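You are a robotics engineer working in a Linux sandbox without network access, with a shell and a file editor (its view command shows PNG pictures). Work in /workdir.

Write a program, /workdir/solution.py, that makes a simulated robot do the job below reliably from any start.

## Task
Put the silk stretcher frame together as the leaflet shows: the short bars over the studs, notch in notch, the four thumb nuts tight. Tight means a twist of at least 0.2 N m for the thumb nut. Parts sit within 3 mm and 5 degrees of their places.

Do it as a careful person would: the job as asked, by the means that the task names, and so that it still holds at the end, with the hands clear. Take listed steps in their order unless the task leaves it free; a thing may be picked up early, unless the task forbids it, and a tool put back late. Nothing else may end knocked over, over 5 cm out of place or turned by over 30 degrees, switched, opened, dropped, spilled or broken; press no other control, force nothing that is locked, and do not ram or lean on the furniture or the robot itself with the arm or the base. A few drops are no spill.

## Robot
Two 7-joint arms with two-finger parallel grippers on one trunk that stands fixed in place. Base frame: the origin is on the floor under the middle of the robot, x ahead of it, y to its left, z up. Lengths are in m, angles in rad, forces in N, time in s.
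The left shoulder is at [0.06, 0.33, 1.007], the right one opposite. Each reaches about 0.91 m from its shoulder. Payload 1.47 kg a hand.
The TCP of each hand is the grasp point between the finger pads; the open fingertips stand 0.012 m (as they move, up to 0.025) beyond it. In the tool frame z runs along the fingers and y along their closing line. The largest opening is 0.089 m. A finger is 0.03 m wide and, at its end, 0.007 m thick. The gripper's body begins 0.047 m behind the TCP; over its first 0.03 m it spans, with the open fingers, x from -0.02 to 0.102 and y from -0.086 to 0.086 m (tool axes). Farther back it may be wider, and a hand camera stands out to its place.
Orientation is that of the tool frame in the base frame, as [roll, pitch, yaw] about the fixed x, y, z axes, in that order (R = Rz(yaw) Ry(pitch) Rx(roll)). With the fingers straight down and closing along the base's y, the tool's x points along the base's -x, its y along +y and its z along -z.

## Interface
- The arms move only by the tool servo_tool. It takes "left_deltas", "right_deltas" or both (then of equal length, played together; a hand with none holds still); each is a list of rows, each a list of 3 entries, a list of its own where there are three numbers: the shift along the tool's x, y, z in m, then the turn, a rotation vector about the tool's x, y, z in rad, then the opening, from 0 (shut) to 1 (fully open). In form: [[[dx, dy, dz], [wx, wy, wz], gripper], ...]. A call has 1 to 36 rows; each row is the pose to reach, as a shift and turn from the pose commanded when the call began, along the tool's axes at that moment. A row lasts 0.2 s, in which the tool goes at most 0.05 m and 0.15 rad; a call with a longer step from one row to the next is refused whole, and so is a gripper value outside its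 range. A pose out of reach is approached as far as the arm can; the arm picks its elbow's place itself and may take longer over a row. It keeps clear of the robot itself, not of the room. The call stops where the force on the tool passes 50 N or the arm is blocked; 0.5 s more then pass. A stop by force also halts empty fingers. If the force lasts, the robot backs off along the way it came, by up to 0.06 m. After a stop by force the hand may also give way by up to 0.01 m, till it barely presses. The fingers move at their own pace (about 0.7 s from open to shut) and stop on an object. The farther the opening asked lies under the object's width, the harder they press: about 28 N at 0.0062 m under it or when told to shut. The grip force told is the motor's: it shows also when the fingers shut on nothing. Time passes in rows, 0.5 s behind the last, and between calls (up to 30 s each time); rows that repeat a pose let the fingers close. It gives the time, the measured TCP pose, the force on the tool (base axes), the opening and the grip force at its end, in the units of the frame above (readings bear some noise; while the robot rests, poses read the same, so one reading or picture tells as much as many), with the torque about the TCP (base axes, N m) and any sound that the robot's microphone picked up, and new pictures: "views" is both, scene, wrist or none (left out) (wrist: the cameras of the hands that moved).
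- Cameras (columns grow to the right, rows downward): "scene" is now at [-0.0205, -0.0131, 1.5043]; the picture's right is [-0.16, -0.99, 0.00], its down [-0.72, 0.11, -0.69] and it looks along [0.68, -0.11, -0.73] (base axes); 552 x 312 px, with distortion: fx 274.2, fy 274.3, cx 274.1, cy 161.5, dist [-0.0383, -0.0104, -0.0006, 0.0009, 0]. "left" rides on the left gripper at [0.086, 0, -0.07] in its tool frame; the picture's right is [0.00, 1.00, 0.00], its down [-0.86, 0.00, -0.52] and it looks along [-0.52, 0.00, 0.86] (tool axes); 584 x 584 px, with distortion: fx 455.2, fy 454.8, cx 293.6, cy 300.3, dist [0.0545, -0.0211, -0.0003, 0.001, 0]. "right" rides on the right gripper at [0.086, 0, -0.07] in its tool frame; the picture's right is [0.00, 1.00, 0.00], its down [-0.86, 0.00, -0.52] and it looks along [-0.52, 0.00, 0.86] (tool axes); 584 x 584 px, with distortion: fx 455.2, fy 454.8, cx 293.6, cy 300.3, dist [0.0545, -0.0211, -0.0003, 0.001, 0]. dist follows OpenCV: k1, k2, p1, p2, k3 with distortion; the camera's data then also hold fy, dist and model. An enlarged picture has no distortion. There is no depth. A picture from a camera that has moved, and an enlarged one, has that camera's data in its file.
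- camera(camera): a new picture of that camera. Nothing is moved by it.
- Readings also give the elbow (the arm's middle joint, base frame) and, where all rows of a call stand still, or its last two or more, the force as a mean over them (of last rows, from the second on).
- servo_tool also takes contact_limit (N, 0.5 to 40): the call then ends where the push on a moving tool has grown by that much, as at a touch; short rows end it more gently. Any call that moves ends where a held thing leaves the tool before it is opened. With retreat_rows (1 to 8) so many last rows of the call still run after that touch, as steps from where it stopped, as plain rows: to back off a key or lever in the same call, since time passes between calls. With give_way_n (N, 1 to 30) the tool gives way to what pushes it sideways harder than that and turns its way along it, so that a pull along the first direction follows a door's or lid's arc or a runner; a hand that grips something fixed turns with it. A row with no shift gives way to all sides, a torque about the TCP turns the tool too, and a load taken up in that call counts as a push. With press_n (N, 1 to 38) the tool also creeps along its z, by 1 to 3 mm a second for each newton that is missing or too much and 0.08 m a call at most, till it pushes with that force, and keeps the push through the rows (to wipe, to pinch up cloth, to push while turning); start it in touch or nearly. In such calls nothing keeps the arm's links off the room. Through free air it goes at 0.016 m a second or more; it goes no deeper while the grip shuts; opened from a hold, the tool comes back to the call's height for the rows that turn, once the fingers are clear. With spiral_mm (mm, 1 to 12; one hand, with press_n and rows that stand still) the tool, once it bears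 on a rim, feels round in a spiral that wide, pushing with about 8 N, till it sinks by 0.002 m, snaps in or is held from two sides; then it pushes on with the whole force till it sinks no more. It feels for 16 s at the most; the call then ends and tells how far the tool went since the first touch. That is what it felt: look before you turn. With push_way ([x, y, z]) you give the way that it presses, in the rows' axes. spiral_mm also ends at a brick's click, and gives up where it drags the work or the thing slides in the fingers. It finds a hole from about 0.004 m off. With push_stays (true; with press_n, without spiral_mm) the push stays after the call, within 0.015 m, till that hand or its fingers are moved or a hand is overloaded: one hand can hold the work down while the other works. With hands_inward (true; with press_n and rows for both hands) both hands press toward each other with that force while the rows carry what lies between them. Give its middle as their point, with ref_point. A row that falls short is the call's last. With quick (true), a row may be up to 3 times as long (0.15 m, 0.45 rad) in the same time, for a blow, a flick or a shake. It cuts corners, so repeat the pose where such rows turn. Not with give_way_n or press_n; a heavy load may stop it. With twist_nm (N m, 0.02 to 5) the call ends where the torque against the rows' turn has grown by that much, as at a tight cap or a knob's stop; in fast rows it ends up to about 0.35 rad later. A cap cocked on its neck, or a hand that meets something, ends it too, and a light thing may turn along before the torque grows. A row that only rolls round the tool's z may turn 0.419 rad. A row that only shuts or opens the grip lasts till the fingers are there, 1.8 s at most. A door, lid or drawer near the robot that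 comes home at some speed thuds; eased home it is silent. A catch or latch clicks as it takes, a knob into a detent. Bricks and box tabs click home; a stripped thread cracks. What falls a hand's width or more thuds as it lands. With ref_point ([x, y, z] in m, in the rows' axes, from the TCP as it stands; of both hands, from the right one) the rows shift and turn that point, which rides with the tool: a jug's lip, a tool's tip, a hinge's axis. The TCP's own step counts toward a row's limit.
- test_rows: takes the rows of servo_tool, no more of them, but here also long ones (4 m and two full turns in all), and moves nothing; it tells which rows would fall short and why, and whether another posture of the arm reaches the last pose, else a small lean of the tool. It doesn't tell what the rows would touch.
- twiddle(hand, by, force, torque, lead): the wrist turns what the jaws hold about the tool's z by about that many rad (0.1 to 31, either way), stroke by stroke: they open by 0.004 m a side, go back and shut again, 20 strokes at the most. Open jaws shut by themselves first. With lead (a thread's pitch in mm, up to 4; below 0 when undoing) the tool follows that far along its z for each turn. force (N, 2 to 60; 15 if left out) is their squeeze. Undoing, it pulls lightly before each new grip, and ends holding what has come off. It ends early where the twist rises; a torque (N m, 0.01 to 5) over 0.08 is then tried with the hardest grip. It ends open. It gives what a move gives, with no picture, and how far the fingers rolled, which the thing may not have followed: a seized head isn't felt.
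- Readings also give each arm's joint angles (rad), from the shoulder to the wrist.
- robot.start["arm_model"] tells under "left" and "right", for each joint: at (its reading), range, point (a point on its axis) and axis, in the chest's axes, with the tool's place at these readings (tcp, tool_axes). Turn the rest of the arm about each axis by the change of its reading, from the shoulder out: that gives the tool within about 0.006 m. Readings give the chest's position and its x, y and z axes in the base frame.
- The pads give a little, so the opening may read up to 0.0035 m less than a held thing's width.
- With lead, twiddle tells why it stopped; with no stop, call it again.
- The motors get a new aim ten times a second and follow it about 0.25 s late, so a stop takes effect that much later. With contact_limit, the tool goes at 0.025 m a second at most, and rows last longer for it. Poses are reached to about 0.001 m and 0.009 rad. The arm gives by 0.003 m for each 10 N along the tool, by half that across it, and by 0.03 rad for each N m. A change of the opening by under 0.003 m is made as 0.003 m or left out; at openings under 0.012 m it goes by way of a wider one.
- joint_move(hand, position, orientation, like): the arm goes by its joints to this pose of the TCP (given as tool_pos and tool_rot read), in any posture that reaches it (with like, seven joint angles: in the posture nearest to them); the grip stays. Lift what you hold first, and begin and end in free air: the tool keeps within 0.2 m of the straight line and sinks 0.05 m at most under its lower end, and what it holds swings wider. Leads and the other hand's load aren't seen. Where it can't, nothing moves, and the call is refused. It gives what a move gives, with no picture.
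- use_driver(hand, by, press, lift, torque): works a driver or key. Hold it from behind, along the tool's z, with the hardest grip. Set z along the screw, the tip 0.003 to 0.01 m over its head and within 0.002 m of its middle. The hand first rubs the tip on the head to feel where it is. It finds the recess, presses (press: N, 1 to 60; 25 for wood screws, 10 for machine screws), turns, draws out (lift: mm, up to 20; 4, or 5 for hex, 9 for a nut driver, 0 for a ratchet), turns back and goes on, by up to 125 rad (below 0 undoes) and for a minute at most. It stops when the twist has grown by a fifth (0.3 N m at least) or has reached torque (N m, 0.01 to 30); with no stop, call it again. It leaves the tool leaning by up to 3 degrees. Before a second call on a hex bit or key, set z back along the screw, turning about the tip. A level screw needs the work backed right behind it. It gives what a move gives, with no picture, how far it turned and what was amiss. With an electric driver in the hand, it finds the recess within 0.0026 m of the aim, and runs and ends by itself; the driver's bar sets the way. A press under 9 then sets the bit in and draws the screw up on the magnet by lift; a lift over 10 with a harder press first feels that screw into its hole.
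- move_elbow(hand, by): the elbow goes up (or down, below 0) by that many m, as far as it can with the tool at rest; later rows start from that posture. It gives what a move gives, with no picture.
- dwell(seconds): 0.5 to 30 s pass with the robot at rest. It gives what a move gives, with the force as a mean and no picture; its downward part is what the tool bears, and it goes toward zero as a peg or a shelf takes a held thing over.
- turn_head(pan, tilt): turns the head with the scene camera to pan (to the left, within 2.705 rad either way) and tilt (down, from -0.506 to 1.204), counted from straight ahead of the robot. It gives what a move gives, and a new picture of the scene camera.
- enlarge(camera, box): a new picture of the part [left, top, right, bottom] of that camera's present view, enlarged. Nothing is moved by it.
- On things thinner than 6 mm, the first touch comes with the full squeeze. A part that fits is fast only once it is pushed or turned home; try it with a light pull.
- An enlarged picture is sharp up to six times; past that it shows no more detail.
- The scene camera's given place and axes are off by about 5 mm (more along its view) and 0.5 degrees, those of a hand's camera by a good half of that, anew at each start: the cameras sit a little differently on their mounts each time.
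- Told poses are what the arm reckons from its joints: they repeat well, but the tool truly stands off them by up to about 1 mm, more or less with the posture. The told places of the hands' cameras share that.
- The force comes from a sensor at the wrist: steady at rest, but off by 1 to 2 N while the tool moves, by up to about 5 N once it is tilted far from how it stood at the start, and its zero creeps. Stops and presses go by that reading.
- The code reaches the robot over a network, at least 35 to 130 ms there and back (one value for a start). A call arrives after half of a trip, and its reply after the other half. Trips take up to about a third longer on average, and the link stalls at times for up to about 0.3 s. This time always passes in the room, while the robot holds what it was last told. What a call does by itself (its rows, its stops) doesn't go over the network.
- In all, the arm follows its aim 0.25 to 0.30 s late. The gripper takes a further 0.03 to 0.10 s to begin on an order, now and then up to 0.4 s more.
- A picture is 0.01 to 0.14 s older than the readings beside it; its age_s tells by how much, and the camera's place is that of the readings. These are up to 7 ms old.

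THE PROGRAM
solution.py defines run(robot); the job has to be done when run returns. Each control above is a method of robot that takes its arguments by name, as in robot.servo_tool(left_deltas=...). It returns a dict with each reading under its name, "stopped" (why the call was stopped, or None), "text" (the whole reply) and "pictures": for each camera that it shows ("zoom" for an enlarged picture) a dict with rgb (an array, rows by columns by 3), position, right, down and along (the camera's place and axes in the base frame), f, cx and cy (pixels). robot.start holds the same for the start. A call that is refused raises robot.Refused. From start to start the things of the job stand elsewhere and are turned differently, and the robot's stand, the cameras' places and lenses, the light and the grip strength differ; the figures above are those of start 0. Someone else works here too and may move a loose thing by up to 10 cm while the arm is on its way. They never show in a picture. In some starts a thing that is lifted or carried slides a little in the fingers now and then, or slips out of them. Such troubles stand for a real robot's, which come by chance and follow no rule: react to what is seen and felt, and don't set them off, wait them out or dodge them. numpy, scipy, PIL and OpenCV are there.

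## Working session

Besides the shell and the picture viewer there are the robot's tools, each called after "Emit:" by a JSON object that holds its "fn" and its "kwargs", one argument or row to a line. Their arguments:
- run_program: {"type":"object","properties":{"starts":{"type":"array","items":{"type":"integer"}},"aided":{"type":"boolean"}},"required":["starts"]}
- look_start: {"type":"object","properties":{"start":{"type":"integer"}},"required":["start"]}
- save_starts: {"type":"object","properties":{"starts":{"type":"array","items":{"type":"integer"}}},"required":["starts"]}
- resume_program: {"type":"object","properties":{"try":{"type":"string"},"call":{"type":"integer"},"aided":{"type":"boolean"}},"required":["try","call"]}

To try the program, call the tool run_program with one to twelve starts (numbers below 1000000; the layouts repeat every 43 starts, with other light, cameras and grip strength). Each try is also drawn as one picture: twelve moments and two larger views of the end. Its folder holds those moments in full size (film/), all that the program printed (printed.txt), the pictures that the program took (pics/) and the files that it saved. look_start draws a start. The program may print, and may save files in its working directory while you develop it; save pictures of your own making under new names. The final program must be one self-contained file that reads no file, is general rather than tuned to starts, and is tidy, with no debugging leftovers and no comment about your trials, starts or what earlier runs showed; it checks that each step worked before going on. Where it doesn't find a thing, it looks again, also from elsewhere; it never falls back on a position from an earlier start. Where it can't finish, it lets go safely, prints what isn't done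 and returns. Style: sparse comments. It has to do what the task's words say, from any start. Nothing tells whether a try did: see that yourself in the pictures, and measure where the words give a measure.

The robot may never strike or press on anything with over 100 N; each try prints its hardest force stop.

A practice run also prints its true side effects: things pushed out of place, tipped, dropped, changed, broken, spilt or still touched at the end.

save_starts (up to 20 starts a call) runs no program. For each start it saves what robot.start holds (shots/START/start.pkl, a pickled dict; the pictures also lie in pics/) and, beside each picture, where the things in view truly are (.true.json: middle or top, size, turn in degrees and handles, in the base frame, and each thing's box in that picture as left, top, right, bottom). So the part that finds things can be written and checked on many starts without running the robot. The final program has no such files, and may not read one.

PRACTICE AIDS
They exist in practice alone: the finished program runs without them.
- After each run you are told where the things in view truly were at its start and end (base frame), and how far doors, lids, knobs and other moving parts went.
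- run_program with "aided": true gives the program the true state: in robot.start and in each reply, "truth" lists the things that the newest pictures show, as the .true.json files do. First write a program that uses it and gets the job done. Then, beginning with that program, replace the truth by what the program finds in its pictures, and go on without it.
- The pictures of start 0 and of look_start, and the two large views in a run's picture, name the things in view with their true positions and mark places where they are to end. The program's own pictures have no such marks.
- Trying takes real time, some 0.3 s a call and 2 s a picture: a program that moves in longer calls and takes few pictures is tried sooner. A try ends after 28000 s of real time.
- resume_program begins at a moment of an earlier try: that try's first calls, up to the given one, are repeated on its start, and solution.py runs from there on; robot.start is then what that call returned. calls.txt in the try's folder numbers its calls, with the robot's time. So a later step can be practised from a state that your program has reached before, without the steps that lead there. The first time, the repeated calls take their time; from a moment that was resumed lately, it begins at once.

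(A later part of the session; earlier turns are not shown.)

```bash
cd /workdir && cat build.sh && wc -l src/*.py && cat src/a_head.py src/b_vision.py
```

```text
#!/bin/bash
cd /workdir
if [ "$1" = final ]; then cat src/[a-e]_*.py | grep -v '# DEV$' > solution.py; else cat src/[a-e]_*.py src/z_dev.py > solution.py; fi
python -m py_compile solution.py && wc -l solution.py
   81 src/a_head.py
  448 src/b_vision.py
  136 src/c_arm.py
  154 src/d_plan.py
  442 src/e_job.py
   61 src/z_dev.py
 1322 total
"""Assembles the silk stretcher frame: two long bars, two short bars, four thumb nuts."""
import itertools
from collections import namedtuple

import cv2
import numpy as np
from scipy import ndimage
from scipy.optimize import linear_sum_assignment
from scipy.spatial.transform import Rotation

# Parts (m). A part's frame lies under its middle, with x along a bar.
HALF_LENGTH = {"long": 0.15, "short": 0.10, "nut": 0.0135}
HEIGHT = {"long": 0.018, "short": 0.018, "nut": 0.015}
COUNT = {"long": 2, "short": 2, "nut": 4}
NAME = {"long": "long bar", "short": "short bar", "nut": "thumb nut"}
BARS = ("long", "short")
HALF_WIDTH = 0.014
HALF_NOTCH, EDGE_ROUNDING = 0.0145, 0.0002
STUD_AT, STUD_TOP, STUD_RADIUS = 0.115, 0.028, 0.003
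HOLE_AT, HOLE_RADIUS = 0.065, 0.0038
NUT_RADIUS, NUT_BORE = 0.0132, 0.00325
THREAD_START, THREAD_LEAD = 0.0235, 0.001 / (2 * np.pi)
TWIST_NEEDED, TWIST_WANTED = 0.24, 0.3

# Heights count from the bench top. Its rough height serves until each arm has measured it.
BENCH_HEIGHT = 0.9
TRAVEL = 0.078
BOARD_COLOUR = np.array([160.0, 125.0, 95.0], np.float32)

# Robot
FULL_OPENING, LOOK_OPENING, STROKE_OPENING = 0.089, 0.055, 0.038
TIP_LENGTH = 0.0253
WRIST_BACK, WRIST_ASIDE, ARM_LENGTH = 0.247, 0.076, 0.649
WRIST_RANGE = 2.7
CAMERA_AT = np.array([0.086, 0.0, -0.07])
# Corners of the hand in its own axes, and the ground that the closed fingers need beside a part.
HAND = np.array([(x, way * y, z) for way in (1, -1) for x, y, z in (
    (0.015, 0.03, 0.02), (-0.015, 0.03, 0.02), (0.02, 0.068, -0.04), (-0.02, 0.068, -0.04), (0.035, 0.051, -0.08),
    (-0.035, 0.051, -0.08), (-0.06, 0.025, -0.1), (0.108, 0.022, -0.055), (0.06, 0.022, -0.06), (0.0, 0.05, -0.16))])
FINGERS = np.array(list(itertools.product(np.linspace(-0.015, 0.015, 7), (-0.024, -0.019, -0.014, 0.014, 0.019, 0.024), [0.0])))
DOWN = np.diag([-1.0, 1.0, -1.0])
UP = np.array([0.0, 0.0, 1.0])


class Setback(Exception):
    """A step did not go as planned; the scene has to be looked at again."""


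def turn(vector):
    return Rotation.from_rotvec(vector).as_matrix()


def rot_z(angle):
    return turn([0.0, 0.0, angle])


def wrap(angle, period=2 * np.pi):
    return (angle + period / 2) % period - period / 2


def heading(angle):
    return np.array([np.cos(angle), np.sin(angle), 0.0])


def tool_axes(yaw, lean=0.0):
    """Fingers down; the camera sits opposite `yaw`, and `lean` tips the hand about its closing line."""
    return rot_z(yaw) @ turn([0.0, lean, 0.0]) @ DOWN


def apart(one, other):
    """Distance seen from above."""
    return np.linalg.norm(np.asarray(one)[..., :2] - np.asarray(other)[..., :2], axis=-1)


def nearest(points, point):
    return points[np.argmin(apart(points, point))]


def without(things, *unwanted):
    return [thing for thing in things if all(thing is not other for other in unwanted)]


X, Y, Z, YAW, PITCH = range(5)
LIGHT, BRASS, WARM, WOOD = range(4)


class Part:
    def __init__(self, kind, pos, yaw=0.0, pitch=0.0):
        self.kind, self.state = kind, np.array([*pos, yaw, pitch], float)

    pos = property(lambda self: self.state[:3])
    yaw = property(lambda self: self.state[YAW])
    pitch = property(lambda self: self.state[PITCH])

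    def copy(self):
        return Part(self.kind, self.pos, self.yaw, self.pitch)

    def axes(self):
        c, s, cp, sp = np.cos(self.yaw), np.sin(self.yaw), np.cos(self.pitch), np.sin(self.pitch)
        return np.array([[c * cp, -s, c * sp], [s * cp, c, s * sp], [-sp, 0.0, cp]])

    def point(self, along, across=0.0, up=0.0):
        return self.pos + self.axes() @ [along, across, up]

    def distance(self, points):
        """Signed distance of points from the footprint, seen from above."""
        local = (np.asarray(points)[..., :2] - self.pos[:2]) @ rot_z(self.yaw)[:2, :2]
        if self.kind == "nut":
            return np.linalg.norm(local, axis=-1) - HALF_LENGTH["nut"]
        over = np.abs(local) - [HALF_LENGTH[self.kind], HALF_WIDTH]
        return np.linalg.norm(np.maximum(over, 0), axis=-1) + np.minimum(over.max(-1), 0)

    def joints(self):
        """Where a bar's two studs or holes are, at its foot."""
        along = STUD_AT if self.kind == "long" else HOLE_AT
        return np.array([self.point(along), self.point(-along)])

    def rim(self):
        """Points that cover the footprint's outline."""
        if self.kind == "nut":
            local = ring(HALF_LENGTH["nut"], 12)[:, :2]
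        else:
            half = HALF_LENGTH[self.kind]
            local = np.array(list(itertools.product(np.arange(-half, half + 1e-6, 0.01), (-HALF_WIDTH, 0, HALF_WIDTH))))
        return self.pos[:2] + local @ rot_z(self.yaw)[:2, :2].T


def ring(radius, count):
    angle = np.arange(count) * 2 * np.pi / count
    return radius * np.c_[np.cos(angle), np.sin(angle), np.zeros(count)]


class View:
    """A picture with its camera. `mount` holds corrections to its place (3) and axes (3), and the bench height."""

    def __init__(self, picture, mount):
        self.told_eye = np.array(picture["position"], float)
        self.told_axes = Rotation.from_matrix(np.column_stack([picture[k] for k in ("right", "down", "along")])).as_matrix()
        self.focal = np.array([picture["f"], picture.get("fy", picture["f"])])
        self.centre = np.array([picture["cx"], picture["cy"]])
        self.dist = np.array(picture.get("dist", np.zeros(5)), float)
        self.mount = mount
        rgb = cv2.GaussianBlur(np.asarray(picture["rgb"], np.float32), (0, 0), 0.7)
        red, green, blue = np.moveaxis(rgb, -1, 0)
        brown = (red > 1.08 * green) & (green > 1.05 * blue) & (green > 50) & (green < 1.75 * blue)
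        if brown.mean() > 0.02:
            rgb *= BOARD_COLOUR / np.median(rgb[brown & (green <= np.percentile(green[brown], 80))], axis=0)
        red, green, blue = np.moveaxis(rgb, -1, 0)
        warm = 600 * (red - blue) / (red + green + blue + 30)
        self.layers = np.dstack([(red + green) / 2, 1.5 * (green - blue), warm, np.minimum(warm, 60)])
        black = ((rgb.max(-1) < 95) & (red - blue < 16)).astype(np.uint8)
        labels, _ = ndimage.label(cv2.morphologyEx(black, cv2.MORPH_OPEN, np.ones((5, 5))))
        fingers = np.isin(labels, np.setdiff1d(labels[-1], [0]))
        self.clear = 1 - cv2.dilate(fingers.astype(np.float32), np.ones((11, 11)))

    def camera(self):
        eye = self.told_eye + self.told_axes @ self.mount[:3] - self.mount[6] * UP
        return eye, self.told_axes @ turn(self.mount[3:6])

    def project(self, points):
        eye, axes = self.camera()
        local = (points - eye) @ axes
        depth = np.maximum(local[..., 2], 1e-3)
        x, y = local[..., 0] / depth, local[..., 1] / depth
        k1, k2, p1, p2, k3 = self.dist
        r2 = np.minimum(x * x + y * y, 2.0)
        gain = 1 + r2 * (k1 + r2 * (k2 + r2 * k3))
        bent = np.stack([x * gain + 2 * p1 * x * y + p2 * (r2 + 2 * x * x),
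                         y * gain + p1 * (r2 + 2 * y * y) + 2 * p2 * x * y], -1)
        return bent * self.focal + self.centre

    def sees(self, points, others=()):
        """Which points lie in the picture, behind neither a finger nor one of the other parts."""
        seen = sample(self.clear, self.project(points)) > 0.99
        eye = self.camera()[0]
        for other in others:
            top = other.pos[2] + HEIGHT[other.kind]
            for level in (top, top - 0.007, top - 0.014):
                ratio = (level - eye[2]) / (points[..., 2:] - eye[2])
                seen &= (points[..., 2] > level + 0.003) | (other.distance(eye + ratio * (points - eye)) > 0.002)
        return seen


def sample(image, pixels):
    """Bilinear samples at an array of (column, row); zero outside the image."""
    flat = np.clip(pixels, -10, 1e4).astype(np.float32).reshape(-1, pixels.shape[-2], 2)
    return cv2.remap(image, flat, None, cv2.INTER_LINEAR).reshape(pixels.shape[:-1] + image.shape[2:])


def outline(kind, eye):
    """Edge points of a part seen from `eye`, both in its own frame.

    Rows hold the point, the way from bright to dark, the edge's tangent, the layers that show it and its group.
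    """
    rows = []

    def add(points, darker, group, layers=(LIGHT, WOOD), tangent=None):
        darker = np.broadcast_to(darker, points.shape)
        tangent = np.cross(UP, darker) if tangent is None else np.broadcast_to(tangent, points.shape)
        rows.append(np.c_[points, darker, tangent, np.tile([*layers, group], (len(points), 1))])

    def line(start, end, darker, group, count):
        points = np.linspace([*start, top], [*end, top], count)
        # A narrow strip of side face blurs into the top edge, so its lower edge is used then.
        strip = (eye - points) @ darker * top / max(eye[2], 0.03)
        points[(strip > 0) & (strip < 0.0015), 2] = 0.0
        add(points, darker, group)

    top = HEIGHT[kind]
    half = HALF_WIDTH - EDGE_ROUNDING
    if kind == "nut":
        add(ring(NUT_RADIUS, 48) + top * UP, ring(1, 48), 0, (BRASS, LIGHT))
        add(ring(NUT_BORE, 20) + top * UP, -ring(1, 20), 1, (BRASS, LIGHT))
    for group, sign in enumerate(() if kind == "nut" else (1, -1)):
        ahead, aside = np.array([sign, 0, 0]), np.array([0, sign, 0])
        end = sign * (HALF_LENGTH[kind] - EDGE_ROUNDING)
        line((-0.096, sign * half), (0.096, sign * half), aside, group, 49)
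        line((end, -0.011), (end, 0.011), ahead, 2 + group, 12)
        if kind == "short":
            add(ring(HOLE_RADIUS, 20) + [sign * HOLE_AT, 0, top], -ring(1, 20), 4 + group, (LIGHT, LIGHT))
            continue
        for way in (1, -1):
            wall = sign * (STUD_AT - way * (HALF_NOTCH + EDGE_ROUNDING))
            add(np.linspace([wall, -0.011, top], [wall, 0.011, top], 8), way * ahead, 2 + group)
            line((sign * 0.133, way * half), (sign * 0.147, way * half), way * aside * sign, 2 + group, 6)
        foot = STUD_AT * ahead
        away = np.arctan2(*(foot - eye)[1::-1])
        for way in (1, -1):
            flank = heading(away + way * np.pi / 2)
            add(foot + STUD_RADIUS * flank + np.outer(np.linspace(0.021, 0.026, 5), UP), -flank, 4 + group, (WARM, LIGHT), UP + heading(away))
        cap = np.array([heading(away + angle) for angle in np.linspace(-1.1, 1.1, 9)])
        add(foot + STUD_RADIUS * cap + (STUD_TOP - 0.001) * UP, -cap, 4 + group, (WARM, LIGHT))
    return np.vstack(rows)


class Edges:
    """The visible edge points of a part in one view, and where the picture shows them."""

    def __init__(self, part, view, others=()):
        self.part, self.view = part, view
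        axes = part.axes()
        rows = outline(part.kind, (view.camera()[0] - part.pos) @ axes)
        rows = rows[view.sees(part.pos + rows[:, :3] @ axes.T, others)]
        self.local, self.layers, self.group = rows[:, :3], rows[:, 9:11].astype(int), rows[:, 11].astype(int)
        points = part.pos + self.local @ axes.T
        self.pixels = view.project(points)
        darker, tangent = (view.project(points + 1e-4 * rows[:, k:k + 3] @ axes.T) - self.pixels for k in (3, 6))
        normal = tangent[:, ::-1] * [1, -1] / (np.linalg.norm(tangent, axis=1, keepdims=True) + 1e-12)
        self.scale = np.abs((darker * normal).sum(1)) / 1e-4 + 1e-6
        self.normal = normal * np.sign((darker * normal).sum(1))[:, None]
        self.found = np.zeros(len(rows), bool)
        self.sigma = np.hypot(0.35, 0.00012 * self.scale)

    def predicted(self):
        return self.view.project(self.part.pos + self.local @ self.part.axes().T)

    def drop(self, pixels, reach):
        """How much darker it gets across the edge at `pixels` (..., point, 2), over `reach` pixels each way."""
        gap = self.normal * reach[:, None]
        fall = sample(self.view.layers, pixels - gap) - sample(self.view.layers, pixels + gap)
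        index = np.arange(len(self.local))
        fall = np.maximum(fall[..., index, self.layers[:, 0]], fall[..., index, self.layers[:, 1]])
        return fall * (sample(self.view.clear, pixels) > 0.99)

    def snap(self, span):
        """Moves each point to the strongest edge within `span` metres."""
        if not len(self.local):
            return self
        steps = np.linspace(-1, 1, 25)
        reach = np.maximum(span * self.scale, 2.0)
        offsets = steps[:, None] * reach
        fall = self.drop(self.pixels + offsets[..., None] * self.normal, np.clip(0.0004 * self.scale, 1.0, 2.0))
        best = np.argmax(fall * (1 - 0.3 * steps[:, None] ** 2), axis=0)
        index = np.arange(len(best))
        peak = fall[best, index]
        weight = np.maximum(fall - 0.6 * peak, 0) * (np.abs(offsets - offsets[best, index]) < 2.5)
        self.pixels = self.pixels + self.normal * ((weight * offsets).sum(0) / (weight.sum(0) + 1e-9))[:, None]
        self.found = (peak > 7) & (best > 0) & (best < len(steps) - 1)
        return self

    def misfit(self):
        return ((self.predicted() - self.pixels) * self.normal).sum(1) / self.sigma

    def support(self, *groups):
        """Share of the visible points (of these groups) that the picture bears out; None if too few are in view."""
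        chosen = np.isin(self.group, groups) if groups else np.ones(len(self.group), bool)
        if chosen.sum() < 8:
            return None
        return float((self.found & (np.abs(self.misfit()) < 3.0))[chosen].mean())


def adjust(matches, knobs, rounds=4):
    """Robust least squares. A knob is ([(array, index), ...], spread of its prior)."""
    def shift(slots, amount):
        for array, index in slots:
            array[index] += amount

    def residuals():
        return np.concatenate([m.misfit()[m.found] for m in matches])

    prior = np.array([spread for _, spread in knobs]) ** -2.0
    moved = np.zeros(len(knobs))
    for _ in range(rounds):
        base = residuals()
        if len(base) < 6:
            return
        columns = []
        for slots, _ in knobs:
            shift(slots, 1e-5)
            columns.append((residuals() - base) / 1e-5)
            shift(slots, -1e-5)
        slope = np.array(columns)
        weight = 1 / (1 + (base / max(1.5, 1.5 * np.median(np.abs(base)))) ** 2)
        step = -np.linalg.solve((slope * weight) @ slope.T + np.diag(prior), (slope * weight) @ base + prior * moved)
        moved += step
        for (slots, _), amount in zip(knobs, step):
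            shift(slots, amount)


def search(part, view, reach, others=()):
    """Moves the part to the best of a grid of poses; `reach` maps a coordinate to (half range, step)."""
    edges = Edges(part, view, others)
    if len(edges.local) < 12:
        return
    slopes = []
    for index in reach:
        part.state[index] += 1e-5
        slopes.append((edges.predicted() - edges.pixels) / 1e-5)
        part.state[index] -= 1e-5
    grid = np.array(list(itertools.product(*[np.arange(-round(half / step), round(half / step) + 1) * step
                                             for half, step in reach.values()])))
    pixels = edges.pixels + np.tensordot(grid, np.array(slopes), 1)
    fall = edges.drop(pixels, np.maximum(0.0011 * edges.scale, 1.3))
    score = np.clip(fall, -10, 45) @ np.where(edges.group < 2, 1.0, 2.0)
    part.state[list(reach)] += grid[np.argmax(score)]


def locate(guess, view, reach=0.006, others=(), free=()):
    """Fits a part near `guess` to a view. Gives its Edges, whose part holds the fitted pose."""
    part = guess.copy()
    is_bar = part.kind != "nut"
    if reach:
        grid = {X: (reach, 0.0012), Y: (reach, 0.0012)}
        if is_bar:
            grid[YAW] = (min(6 * reach, 0.06), 0.012)
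        search(part, view, grid, others)
    knobs = [([(part.state, index)], 0.003 if index <= Z else 0.03) for index in (X, Y, *((YAW,) if is_bar else ()), *free)]
    for span in (0.002, 0.0012, 0.0008):
        edges = Edges(part, view, others).snap(span)
        adjust([edges], knobs, 2)
    return edges


class Grid:
    """The bench seen from above: rows run along x, columns along y."""
    STEP = 0.002
    xs, ys = np.arange(0.2, 0.9, STEP), np.arange(-0.75, 0.7, STEP)
    points = np.stack(np.meshgrid(xs, ys, indexing="ij"), -1)

    @classmethod
    def lookup(cls, field, points):
        cells = (np.asarray(points)[..., :2] - cls.points[0, 0]) / cls.STEP
        return ndimage.map_coordinates(field, np.moveaxis(cells, -1, 0), order=1, mode="nearest")

    @classmethod
    def depth(cls, mask):
        """How far each cell lies inside the mask (below 0: outside)."""
        return (ndimage.distance_transform_edt(mask) - ndimage.distance_transform_edt(~mask)) * cls.STEP

    @classmethod
    def flatten(cls, view, level):
        """The view's layers on the plane at `level`, and how sharply each cell is seen (0 where it is not)."""
        points = np.dstack([cls.points, np.full(cls.points.shape[:2], level)])
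        pixels = view.project(points)
        eye = view.camera()[0]
        sharpness = (eye[2] - level) / np.linalg.norm(points - eye, axis=-1) ** 3
        return sample(view.layers, pixels), sharpness * (sample(view.clear, pixels) > 0.99)

    @classmethod
    def mosaic(cls, views, level):
        layers, sharpness = zip(*[cls.flatten(view, level) for view in views])
        best = np.argmax(sharpness, axis=0)
        merged = np.take_along_axis(np.array(layers), best[None, ..., None], 0)[0]
        return merged * (np.max(sharpness, axis=0) > 0)[..., None]


class Board:
    """The bare brown strip of the bench that the parts lie on."""

    def __init__(self, views):
        votes = np.zeros((2,) + Grid.points.shape[:2])
        for view in views:
            layers, sharpness = Grid.flatten(view, 0.0)
            votes += [sharpness * (layers[..., WARM] > 60) * (layers[..., LIGHT] > 40), sharpness]
        labels, count = ndimage.label(ndimage.binary_opening(votes[0] > 0.4 * votes[1], iterations=3))
        if not count:
            raise Setback("the bench is not in view")
        mask = ndimage.binary_fill_holes(labels == 1 + np.argmax(np.bincount(labels.ravel())[1:]))
        self.front = np.median(Grid.xs[np.argmax(mask, 0)[mask.any(0)]])
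        right = np.percentile(Grid.ys[np.argmax(mask, 1)[mask.any(1)]], 30)
        behind = ~mask & (Grid.points[..., 0] > self.front + 0.2) & (Grid.points[..., 1] > right + 0.04)
        self.inside, self.free = Grid.depth(mask), -Grid.depth(behind)

    def margin(self, points):
        return Grid.lookup(self.inside, points).min(-1)

    def room(self, points):
        """Distance of the points from whatever stands behind the strip; the leaflet there leans back."""
        return Grid.lookup(self.free, points - points[..., 2:] * [0.3, 0.0, 0.0]).min(-1)


def peaks(score, floor, apart, limit):
    top = (score == ndimage.maximum_filter(score, apart)) & (score > floor)
    cells = np.argwhere(top)
    return cells[np.argsort(-score[top])[:limit]]


def bar_candidates(light, near):
    """Places where a bright ridge of a bar's width runs for 0.2 m."""
    rows, columns = light.shape
    size = int(np.hypot(rows, columns)) + 1
    best, best_yaw = np.zeros_like(light), np.zeros_like(light)
    for degrees in range(0, 180, 3):
        warp = cv2.getRotationMatrix2D((columns / 2, rows / 2), degrees, 1.0)
        warp[:, 2] += [(size - columns) / 2, (size - rows) / 2]
        turned = cv2.warpAffine(light, warp, (size, size))
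        inner = np.minimum(*(np.roll(cv2.blur(turned, (3, 5)), k, 0) for k in (3, -3)))
        outer = np.maximum(*(np.roll(cv2.blur(turned, (3, 3)), k, 0) for k in (10, -10)))
        ridge = np.clip(inner - outer, 0, 35)
        beyond = cv2.blur(ridge, (9, 1))
        score = cv2.blur(ridge, (99, 1)) - 0.1 * (np.roll(beyond, 56, 1) + np.roll(beyond, -56, 1))
        score = cv2.warpAffine(score, warp, (columns, rows), flags=cv2.INTER_LINEAR | cv2.WARP_INVERSE_MAP)
        best_yaw[score > best] = np.pi / 2 - np.radians(degrees)
        best = np.maximum(best, score)
    return [([*Grid.points[i, j], 0.0], best_yaw[i, j]) for i, j in peaks(best * near, 14, 13, 14)]


def nut_candidates(layers, near):
    """Places of a yellow or glaring disc with a darker bore."""
    radius = np.hypot(*np.mgrid[-11:12, -11:12]) * Grid.STEP

    def mean(image, low, high):
        band = (radius >= low) & (radius < high)
        return cv2.filter2D(image, -1, band / band.sum())

    score = np.zeros(layers.shape[:2], np.float32)
    for layer in (BRASS, LIGHT):
        image = np.ascontiguousarray(layers[..., layer])
        disc = mean(image, 0.005, 0.012)
        score = np.maximum(score, disc - np.maximum(mean(image, 0.015, 0.021), mean(image, 0, 0.0025)))
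    return [[*Grid.points[i, j], 0.0] for i, j in peaks(score * near, 18, 9, 14)]


def credibility(edges):
    """0 to 1: how well the fit shows a part of just this kind."""
    shares = [edges.support(group) for group in range(2 if edges.part.kind == "nut" else 6)]
    seen = [share for share in shares if share is not None]
    if len(seen) < max(2, len(shares) - 3):
        return 0.0
    return float(np.mean(seen) * min(1.0, 0.3 + 1.5 * min(seen)) * (len(seen) / len(shares)) ** 0.25)


def borne_out(edges):
    """Whether an expected part is there, judged by what is in view of it."""
    groups = ((0,), (1,)) if edges.part.kind == "nut" else ((0, 1), (2, 3, 4, 5))
    seen = [share for share in (edges.support(*group) for group in groups) if share is not None]
    return bool(seen) and min(seen) > 0.55


def best_fit(guess, views, reach, others=(), free=()):
    """The fit in the most telling of the views."""
    ranked = sorted(views, key=lambda view: -np.sqrt(Edges(guess, view, others).scale).sum())[:2]
    return max((locate(guess, view, reach, others, free) for view in ranked), key=credibility)


def find_parts(views, board):
    """Fits of all upright parts on the board, the most credible first."""
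    near = board.inside > -0.006
    light = np.ascontiguousarray(Grid.mosaic(views, HEIGHT["long"])[..., LIGHT])
    fits = [best_fit(Part(kind, pos, yaw), views, 0.006, free=(Z, PITCH))
            for pos, yaw in bar_candidates(light, near) for kind in BARS]
    for view in views:
        layers, sharpness = Grid.flatten(view, HEIGHT["nut"])
        fits += [locate(Part("nut", pos), view, 0.003) for pos in nut_candidates(layers, near & (sharpness > 0))]
    return sorted(fits, key=lambda edges: -credibility(edges) - 1e-5 * edges.scale.sum() / (len(edges.scale) + 1))


def coincide(one, other):
    if "nut" in (one.kind, other.kind):
        return one.kind == other.kind and other.distance(one.pos) < 0.006
    return other.distance(one.pos) < 0.004 and abs(wrap(one.yaw - other.yaw, np.pi)) < 0.3


def identify(views, board, known):
    """The parts in view. Those that still lie where they were known keep their identity."""
    parts = []
    for part in known:
        edges = best_fit(part, views, 0.008, without(known, part))
        if borne_out(edges) and credibility(edges) > 0.6:
            part.state[:] = edges.part.state
            parts.append(part)
    if len(parts) < sum(COUNT.values()):
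        for edges in find_parts(views, board):
            part = Part(edges.part.kind, edges.part.pos * [1, 1, 0], edges.part.yaw)
            wanted = sum(other.kind == part.kind for other in parts) < COUNT[part.kind]
            if wanted and credibility(edges) > 0.72 and not any(coincide(part, other) for other in parts):
                parts.append(locate(part, edges.view, 0.004).part)
    return parts


def calibrate(parts, views):
    """Fits the views' common mount together with the parts. Gives the matches that it rests on."""
    mount = views[0].mount
    matches, knobs = [], [([(mount, index)], spread) for index, spread in enumerate([0.004] * 3 + [0.01] * 3 + [0.02])]
    for part in parts:
        fits = [locate(part, view, 0.012, without(parts, part), (Z, PITCH)) for view in views]
        fits = [edges for edges in fits if credibility(edges) > 0.55]
        if fits:
            part.state[[X, Y]] = np.mean([edges.part.pos[:2] for edges in fits], axis=0)
            for edges in fits:
                edges.part = part
            matches += fits
            knobs += [([(part.state, index)], spread) for index, spread in ((X, 0.02), (Y, 0.02), (YAW, 0.1))]
    if matches:
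        adjust(matches, knobs, 8)
        for span in (0.0012, 0.0008):
            matches = [Edges(edges.part, edges.view).snap(span) for edges in matches]
            adjust(matches, knobs, 3)
    return matches
```

```bash
cd /workdir && cat src/c_arm.py src/d_plan.py
```

```text
class Arm:
    """One arm, with the part that it holds. A pose is (position, yaw, lean)."""

    def __init__(self, robot, name):
        self.robot, self.name = robot, name
        self.side = 1.0 if name == "left" else -1.0
        self.mount = np.r_[np.zeros(6), BENCH_HEIGHT]
        self.calibrated = False
        first_joint = robot.start["arm_model"][name]["point"][0]
        self.shoulder = np.array(robot.start["chest position"]) + first_joint - BENCH_HEIGHT * UP
        self.opening = FULL_OPENING
        self.load = self.load_offset = self.load_turn = None
        self.read(robot.start)
        self.aim = self.told, self.axes

    pos = property(lambda self: self.told - self.mount[6] * UP)

    def read(self, reply):
        def get(key):
            return np.array(reply[f"{self.name}_{key}"], float)

        self.told, self.torque, self.width = get("tool_pos"), get("torque"), float(get("width"))
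        self.axes = Rotation.from_euler("xyz", get("tool_rot")).as_matrix()
        self.lean = np.arctan2(self.axes[2, 0], -self.axes[2, 2])
        yaw = np.arctan2(-self.axes[0, 1], self.axes[1, 1])
        self.yaw = self.unwound(self.pos, yaw, self.side * get("joint angles")[6])
        if self.load:
            self.load.state[:] = np.r_[self.pos + self.axes @ self.load_offset, self.load_turn + [self.yaw, self.lean]]
        self.reply = reply  # DEV

    def bearing(self, pos):
        return np.arctan2(pos[1] - self.shoulder[1], pos[0] - self.shoulder[0])

    def yaw_for(self, pos, wrist):
        return self.bearing(pos) + np.pi + wrist

    def wrist_angle(self, pos, yaw):
        return wrap(yaw - self.yaw_for(pos, 0.0))

    def unwound(self, pos, yaw, wrist=0.0):
        """The same yaw, counted so that going straight to it never crosses the last joint's stop."""
        return self.yaw_for(pos, wrist + wrap(self.wrist_angle(pos, yaw) - wrist))

    def spare_reach(self, pos, yaw=0.0, lean=0.0):
        along = tool_axes(yaw, lean)[:, 2] if lean else -UP
        span = pos - WRIST_BACK * along - self.shoulder
        axial = span @ along
        stretch = np.hypot(np.sqrt(span @ span - axial ** 2) - WRIST_ASIDE, axial)
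        return min(ARM_LENGTH - stretch, self.side * pos[1] + 0.26)

    def reaches(self, point):
        return self.spare_reach(np.array([*point[:2], TRAVEL])) > 0.012

    def look(self):
        picture = self.robot.camera(camera=self.name)["pictures"][self.name]
        note("pic", keep(picture, self))  # DEV
        return View(picture, self.mount)

    def row(self, shift=(0.0, 0.0, 0.0), spin=(0.0, 0.0, 0.0)):
        return [np.asarray(shift).tolist(), np.asarray(spin).tolist(), min(self.opening / FULL_OPENING, 1.0)]

    def servo(self, rows, trust=0.0, **options):
        """Plays rows; gives whether they were stopped. Rows count from the commanded pose, so that is tracked."""
        reply = self.robot.servo_tool(**{f"{self.name}_deltas": rows}, views="none", **options)
        self.read(reply)
        pos, axes = self.aim[0] + self.aim[1] @ rows[-1][0], self.aim[1] @ turn(rows[-1][1])
        lag, twist = self.told - pos, Rotation.from_matrix(axes.T @ self.axes).as_rotvec()
        if reply["stopped"] or np.linalg.norm(lag) > 0.005:
            trust = 1.0
        self.aim = pos + trust * lag, axes @ turn(trust * twist)
        if self.load and self.width < 0.012:
            kind, self.load = self.load.kind, None
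            raise Setback(f"the {NAME[kind]} slipped out of the fingers")
        return bool(reply["stopped"])

    def follow(self, poses, step, **options):
        """Goes through the poses along straight lines; gives whether it was stopped."""
        last = np.r_[self.aim[0] - self.mount[6] * UP, self.yaw, self.lean]
        path = []
        for pose in poses:
            gap = np.r_[tuple(pose)] - last
            count = int(np.ceil(max(np.linalg.norm(gap[:3]) / step, np.linalg.norm(gap[3:]) / 0.125, 1e-6)))
            path += [last + gap * k / count for k in range(1, count + 1)]
            last = path[-1]
        path.append(last)
        while path:
            count = 1
            while count < min(len(path), 36) and abs(path[count][3] - self.yaw) < 2.8:
                count += 1
            pos, axes = self.aim
            rows = [self.row((q[:3] + self.mount[6] * UP - pos) @ axes, Rotation.from_matrix(axes.T @ tool_axes(*q[3:])).as_rotvec())
                    for q in path[:count]]
            path = path[count:]
            if self.servo(rows, 0.0 if options or path else 0.3, **options):
                return True
        return False

    def go(self, *poses, step=0.04):
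        if self.follow(poses, step) or np.linalg.norm(self.pos - poses[-1][0]) > 0.008:
            note("stop", self.reply["stopped"], self.pos, poses[-1])  # DEV
            raise Setback(f"the {self.name} arm was held up on its way")

    def rise_to(self, height):
        if self.pos[2] < height:
            self.go((np.array([*self.pos[:2], height]), self.yaw, self.lean), step=0.015)

    def lower(self, pose, beyond=0.0, force=4.0, step=0.002):
        """Feels its way down to the pose, or a little beyond; gives how far above the pose it ended."""
        pos, yaw, lean = pose
        self.follow([(pos - beyond * UP, yaw, lean)], step, contact_limit=force)
        return self.pos[2] - pos[2]

    def set_opening(self, opening):
        self.opening = opening
        self.servo([self.row()])

    def hold(self, part):
        """Notes where the part lies in the hand; from now on it rides along."""
        part.state[YAW] = self.yaw + (0.0 if part.kind == "nut" else wrap(part.yaw - self.yaw, np.pi))
        self.load = part
        self.load_offset = (part.pos - self.pos) @ self.axes
        self.load_turn = part.state[YAW:] - [self.yaw, self.lean]

    def pose_for(self, target, yaw, height=0.0):
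        """The pose near `yaw` that brings the held part to the target, or so much higher."""
        if target.kind != "nut":
            yaw += wrap(target.yaw - self.load_turn[0] - yaw, np.pi)
        lean = -self.load_turn[1]
        pos = target.pos + height * UP - tool_axes(yaw, lean) @ self.load_offset
        return pos, self.unwound(pos, yaw), lean

    def release(self, gap=0.005):
        self.load = None
        self.set_opening(min(self.width + 2 * gap, FULL_OPENING))


Stance = namedtuple("Stance", "cost yaw space")
Plan = namedtuple("Plan", "cost part target arm shift lean pick place")
NO_WAY = 50.0


def shortfall(value, wanted):
    return max(0.0, 1.0 - value / wanted) ** 2


def grip_point(part, yaw, shift=0.0, lean=0.0):
    """Where the TCP is when the fingertips hold the part's sides just above its foot."""
    tips = (0.005 if part.kind == "nut" else 0.003) + 0.014 * np.sin(lean)
    middle = part.pos + shift * heading(yaw) + 0.009 * UP
    return middle - tool_axes(yaw, lean)[:, 2] * (TIP_LENGTH - (0.009 - tips) / np.cos(lean))


def clearance(points, parts):
    return min((part.distance(points).min() for part in parts), default=1.0)


class Site:
    """Where the frame is built, with its long bars across the robot's front."""

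    def __init__(self, x, y):
        self.centre = np.array([x, y, 0.0])
        self.lanes = [Part("long", [x + way * HOLE_AT, y, 0.0], np.pi / 2) for way in (1, -1)]
        self.ends = [Part("short", [x, y + way * STUD_AT, 0.0]) for way in (1, -1)]
        self.studs = np.vstack([lane.joints() for lane in self.lanes])
        self.viewpoint = np.array([x - 0.05, y, 0.2]), np.pi, 0.25

    def distance(self, points):
        over = np.abs(np.asarray(points)[..., :2] - self.centre[:2]) - [HALF_LENGTH["short"], HALF_LENGTH["long"]]
        return np.linalg.norm(np.maximum(over, 0), axis=-1)

    def blocked_by(self, part):
        return part.kind != "long" and self.distance(part.rim()).min() < 0.02

    def targets(self, kind):
        return {"long": [lane.pos for lane in self.lanes], "short": [end.pos for end in self.ends], "nut": self.studs}[kind]


class Planner:
    """Chooses where to build, and how to take and put each part."""

    def __init__(self, arms, board):
        self.arms, self.board = arms, board

    def choose_site(self, parts):
        xs = self.board.front + np.arange(0.11, 0.161, 0.01)
        sites = [Site(x, y) for x in xs for y in np.arange(-0.3, 0.301, 0.01)]
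        site = min(sites, key=lambda site: self.site_cost(site, parts))
        if self.site_cost(site, parts) >= NO_WAY:
            raise Setback("there is no place on the bench that both arms reach")
        return site

    def site_cost(self, site, parts):
        reach = min(arm.spare_reach(stud + 0.1 * UP) for arm in self.arms for stud in site.studs
                    if arm.side * (stud[1] - site.centre[1]) > 0)
        if reach < 0.01 or min(arm.spare_reach(*site.viewpoint) for arm in self.arms) < 0.005:
            return NO_WAY
        margin = self.board.margin(np.vstack([bar.rim() for bar in site.lanes + site.ends]))
        swing = self.board.room(np.vstack([stud + ring(0.112, 16) + 0.1 * UP for stud in site.studs]))
        if margin < 0.004 or swing < 0.0:
            return NO_WAY
        cost = 3 * shortfall(reach, 0.05) + 2 * shortfall(margin, 0.03) + 3 * shortfall(swing, 0.02)
        cost += sum(site.blocked_by(part) for part in parts)
        for kind in COUNT:
            relays = [[not any(arm.reaches(part.pos) and arm.reaches(target) for arm in self.arms) for target in site.targets(kind)]
                      for part in parts if part.kind == kind]
            cost += (1.0 if kind == "nut" else 3.0) * np.array(relays)[linear_sum_assignment(relays)].sum()
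        return cost + abs(site.centre[1])

    def stance(self, arm, part, shift, lean, others):
        """The best way to have the fingers round a part that lies so."""
        best = Stance(np.inf, 0.0, 0.0)
        in_the_way = [other for other in others if other.pos[2] + HEIGHT[other.kind] > part.pos[2] + 0.004]
        for yaw in np.arange(24) * np.pi / 12 if part.kind == "nut" else (part.yaw, part.yaw + np.pi):
            pos = grip_point(part, yaw, shift, lean)
            reach = arm.spare_reach(np.array([*pos[:2], TRAVEL]), yaw, lean)
            wrist = WRIST_RANGE - abs(arm.wrist_angle(pos, yaw))
            if reach < 0.002 or wrist < 0:
                continue
            room = self.board.room(pos + HAND @ tool_axes(yaw, lean).T)
            space = clearance(part.pos + (FINGERS + [shift, 0, 0]) @ rot_z(yaw).T, in_the_way)
            cost = (2 * shortfall(reach, 0.04) + shortfall(wrist, 0.9) + 3 * shortfall(room, 0.02) + 4 * shortfall(space, 0.014)
                    + 0.05 * abs(arm.wrist_angle(pos, yaw)) + NO_WAY * (space < 0.001))
            best = min(best, Stance(cost, yaw, space))
        return best

    def picks(self, part, parts, leans=(0.0,)):
        """Plans, still without a target, for all ways to take the part; the best first."""
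        shifts = {"long": (0, 0.02, -0.02, 0.04, -0.04), "short": (0, 0.025, -0.025), "nut": (0,)}[part.kind]
        plans = []
        for arm, shift, lean in itertools.product(self.arms, shifts, leans):
            pick = self.stance(arm, part, shift, lean, without(parts, part))
            cost = pick.cost + 25 * abs(shift) + 5 * lean + 0.3 * (not arm.reaches(part.pos) or arm.side * part.pos[1] < 0)
            plans.append(Plan(cost, part, None, arm, shift, lean, pick, None))
        return sorted((plan for plan in plans if np.isfinite(plan.cost)), key=lambda plan: plan.cost)

    def ease(self, part, parts):
        return min((plan.cost for plan in self.picks(part, parts)), default=NO_WAY / 2)

    def complete(self, picks, target, parts):
        """The best of the picks for bringing the part to this target."""
        best = Plan(np.inf, *[None] * 7)
        for plan in picks:
            if plan.cost < best.cost:
                place = self.stance(plan.arm, target, plan.shift, plan.lean, without(parts, plan.part))
                if plan.cost + place.cost < best.cost:
                    best = plan._replace(cost=plan.cost + place.cost, target=target, place=place)
        return best

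    def delivery(self, movers, targets, parts):
        """The best direct move of one of the movers to one of the targets, if there is a fair one."""
        plans = []
        for part in movers:
            picks = self.picks(part, parts)
            rivals = [other for other in without(parts, part) if other.kind == part.kind]
            plans += [self.complete(picks, target, parts) for target in targets if clearance(target.rim(), rivals) > 0.008]
        return min((plan for plan in plans if plan.cost < 16), key=lambda plan: plan.cost + self.flexibility(plan), default=None)

    def flexibility(self, plan):
        """What both arms reach is left for later."""
        return sum(all(arm.reaches(thing.pos) for arm in self.arms) for thing in (plan.part, plan.target))

    def spots(self, part, parts, site):
        """Free places for the part, the nearest first."""
        others = without(parts, part)
        xs, ys = self.board.front + np.arange(0.035, 0.25, 0.015), np.arange(-0.54, 0.5, 0.015)
        for x, y in sorted(itertools.product(xs, ys), key=lambda point: apart(point, part.pos)):
            for yaw in (0.0,) if part.kind == "nut" else (np.pi / 2, 0.0):
                spot = Part(part.kind, [x, y, 0.0], yaw)
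                rim = spot.rim()
                if clearance(rim, others + [site] * bool(site)) > 0.028 and self.board.margin(rim) > 0.02:
                    yield spot

    def detour(self, part, goals, parts, site):
        """The best move of the part to a free spot from which some arm can bring it to one of the goals."""
        picks = self.picks(part, parts, (0.0, 0.25, 0.45))
        carriers = [arm for arm in self.arms if any(arm.reaches(goal) for goal in goals)]
        plans, fallback = [], []
        for spot in self.spots(part, parts, site):
            if not any(plan.arm.reaches(spot.pos) for plan in picks):
                continue
            found = plans if any(arm.reaches(spot.pos) for arm in carriers) and apart(spot.pos, part.pos) > 0.01 else fallback
            if len(found) < 25:
                plan = self.complete(picks, spot, parts)
                onward = 0.5 * (not all(arm.reaches(spot.pos) for arm in carriers)) + 6 * (found is fallback)
                found.append(plan._replace(cost=plan.cost + onward + 2 * apart(spot.pos, part.pos)))
            if len(plans) >= 25 and min(plan.cost for plan in plans) < picks[0].cost + 6:
                break
        return min(plans + fallback, key=lambda plan: plan.cost, default=Plan(np.inf, *[None] * 7))
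```

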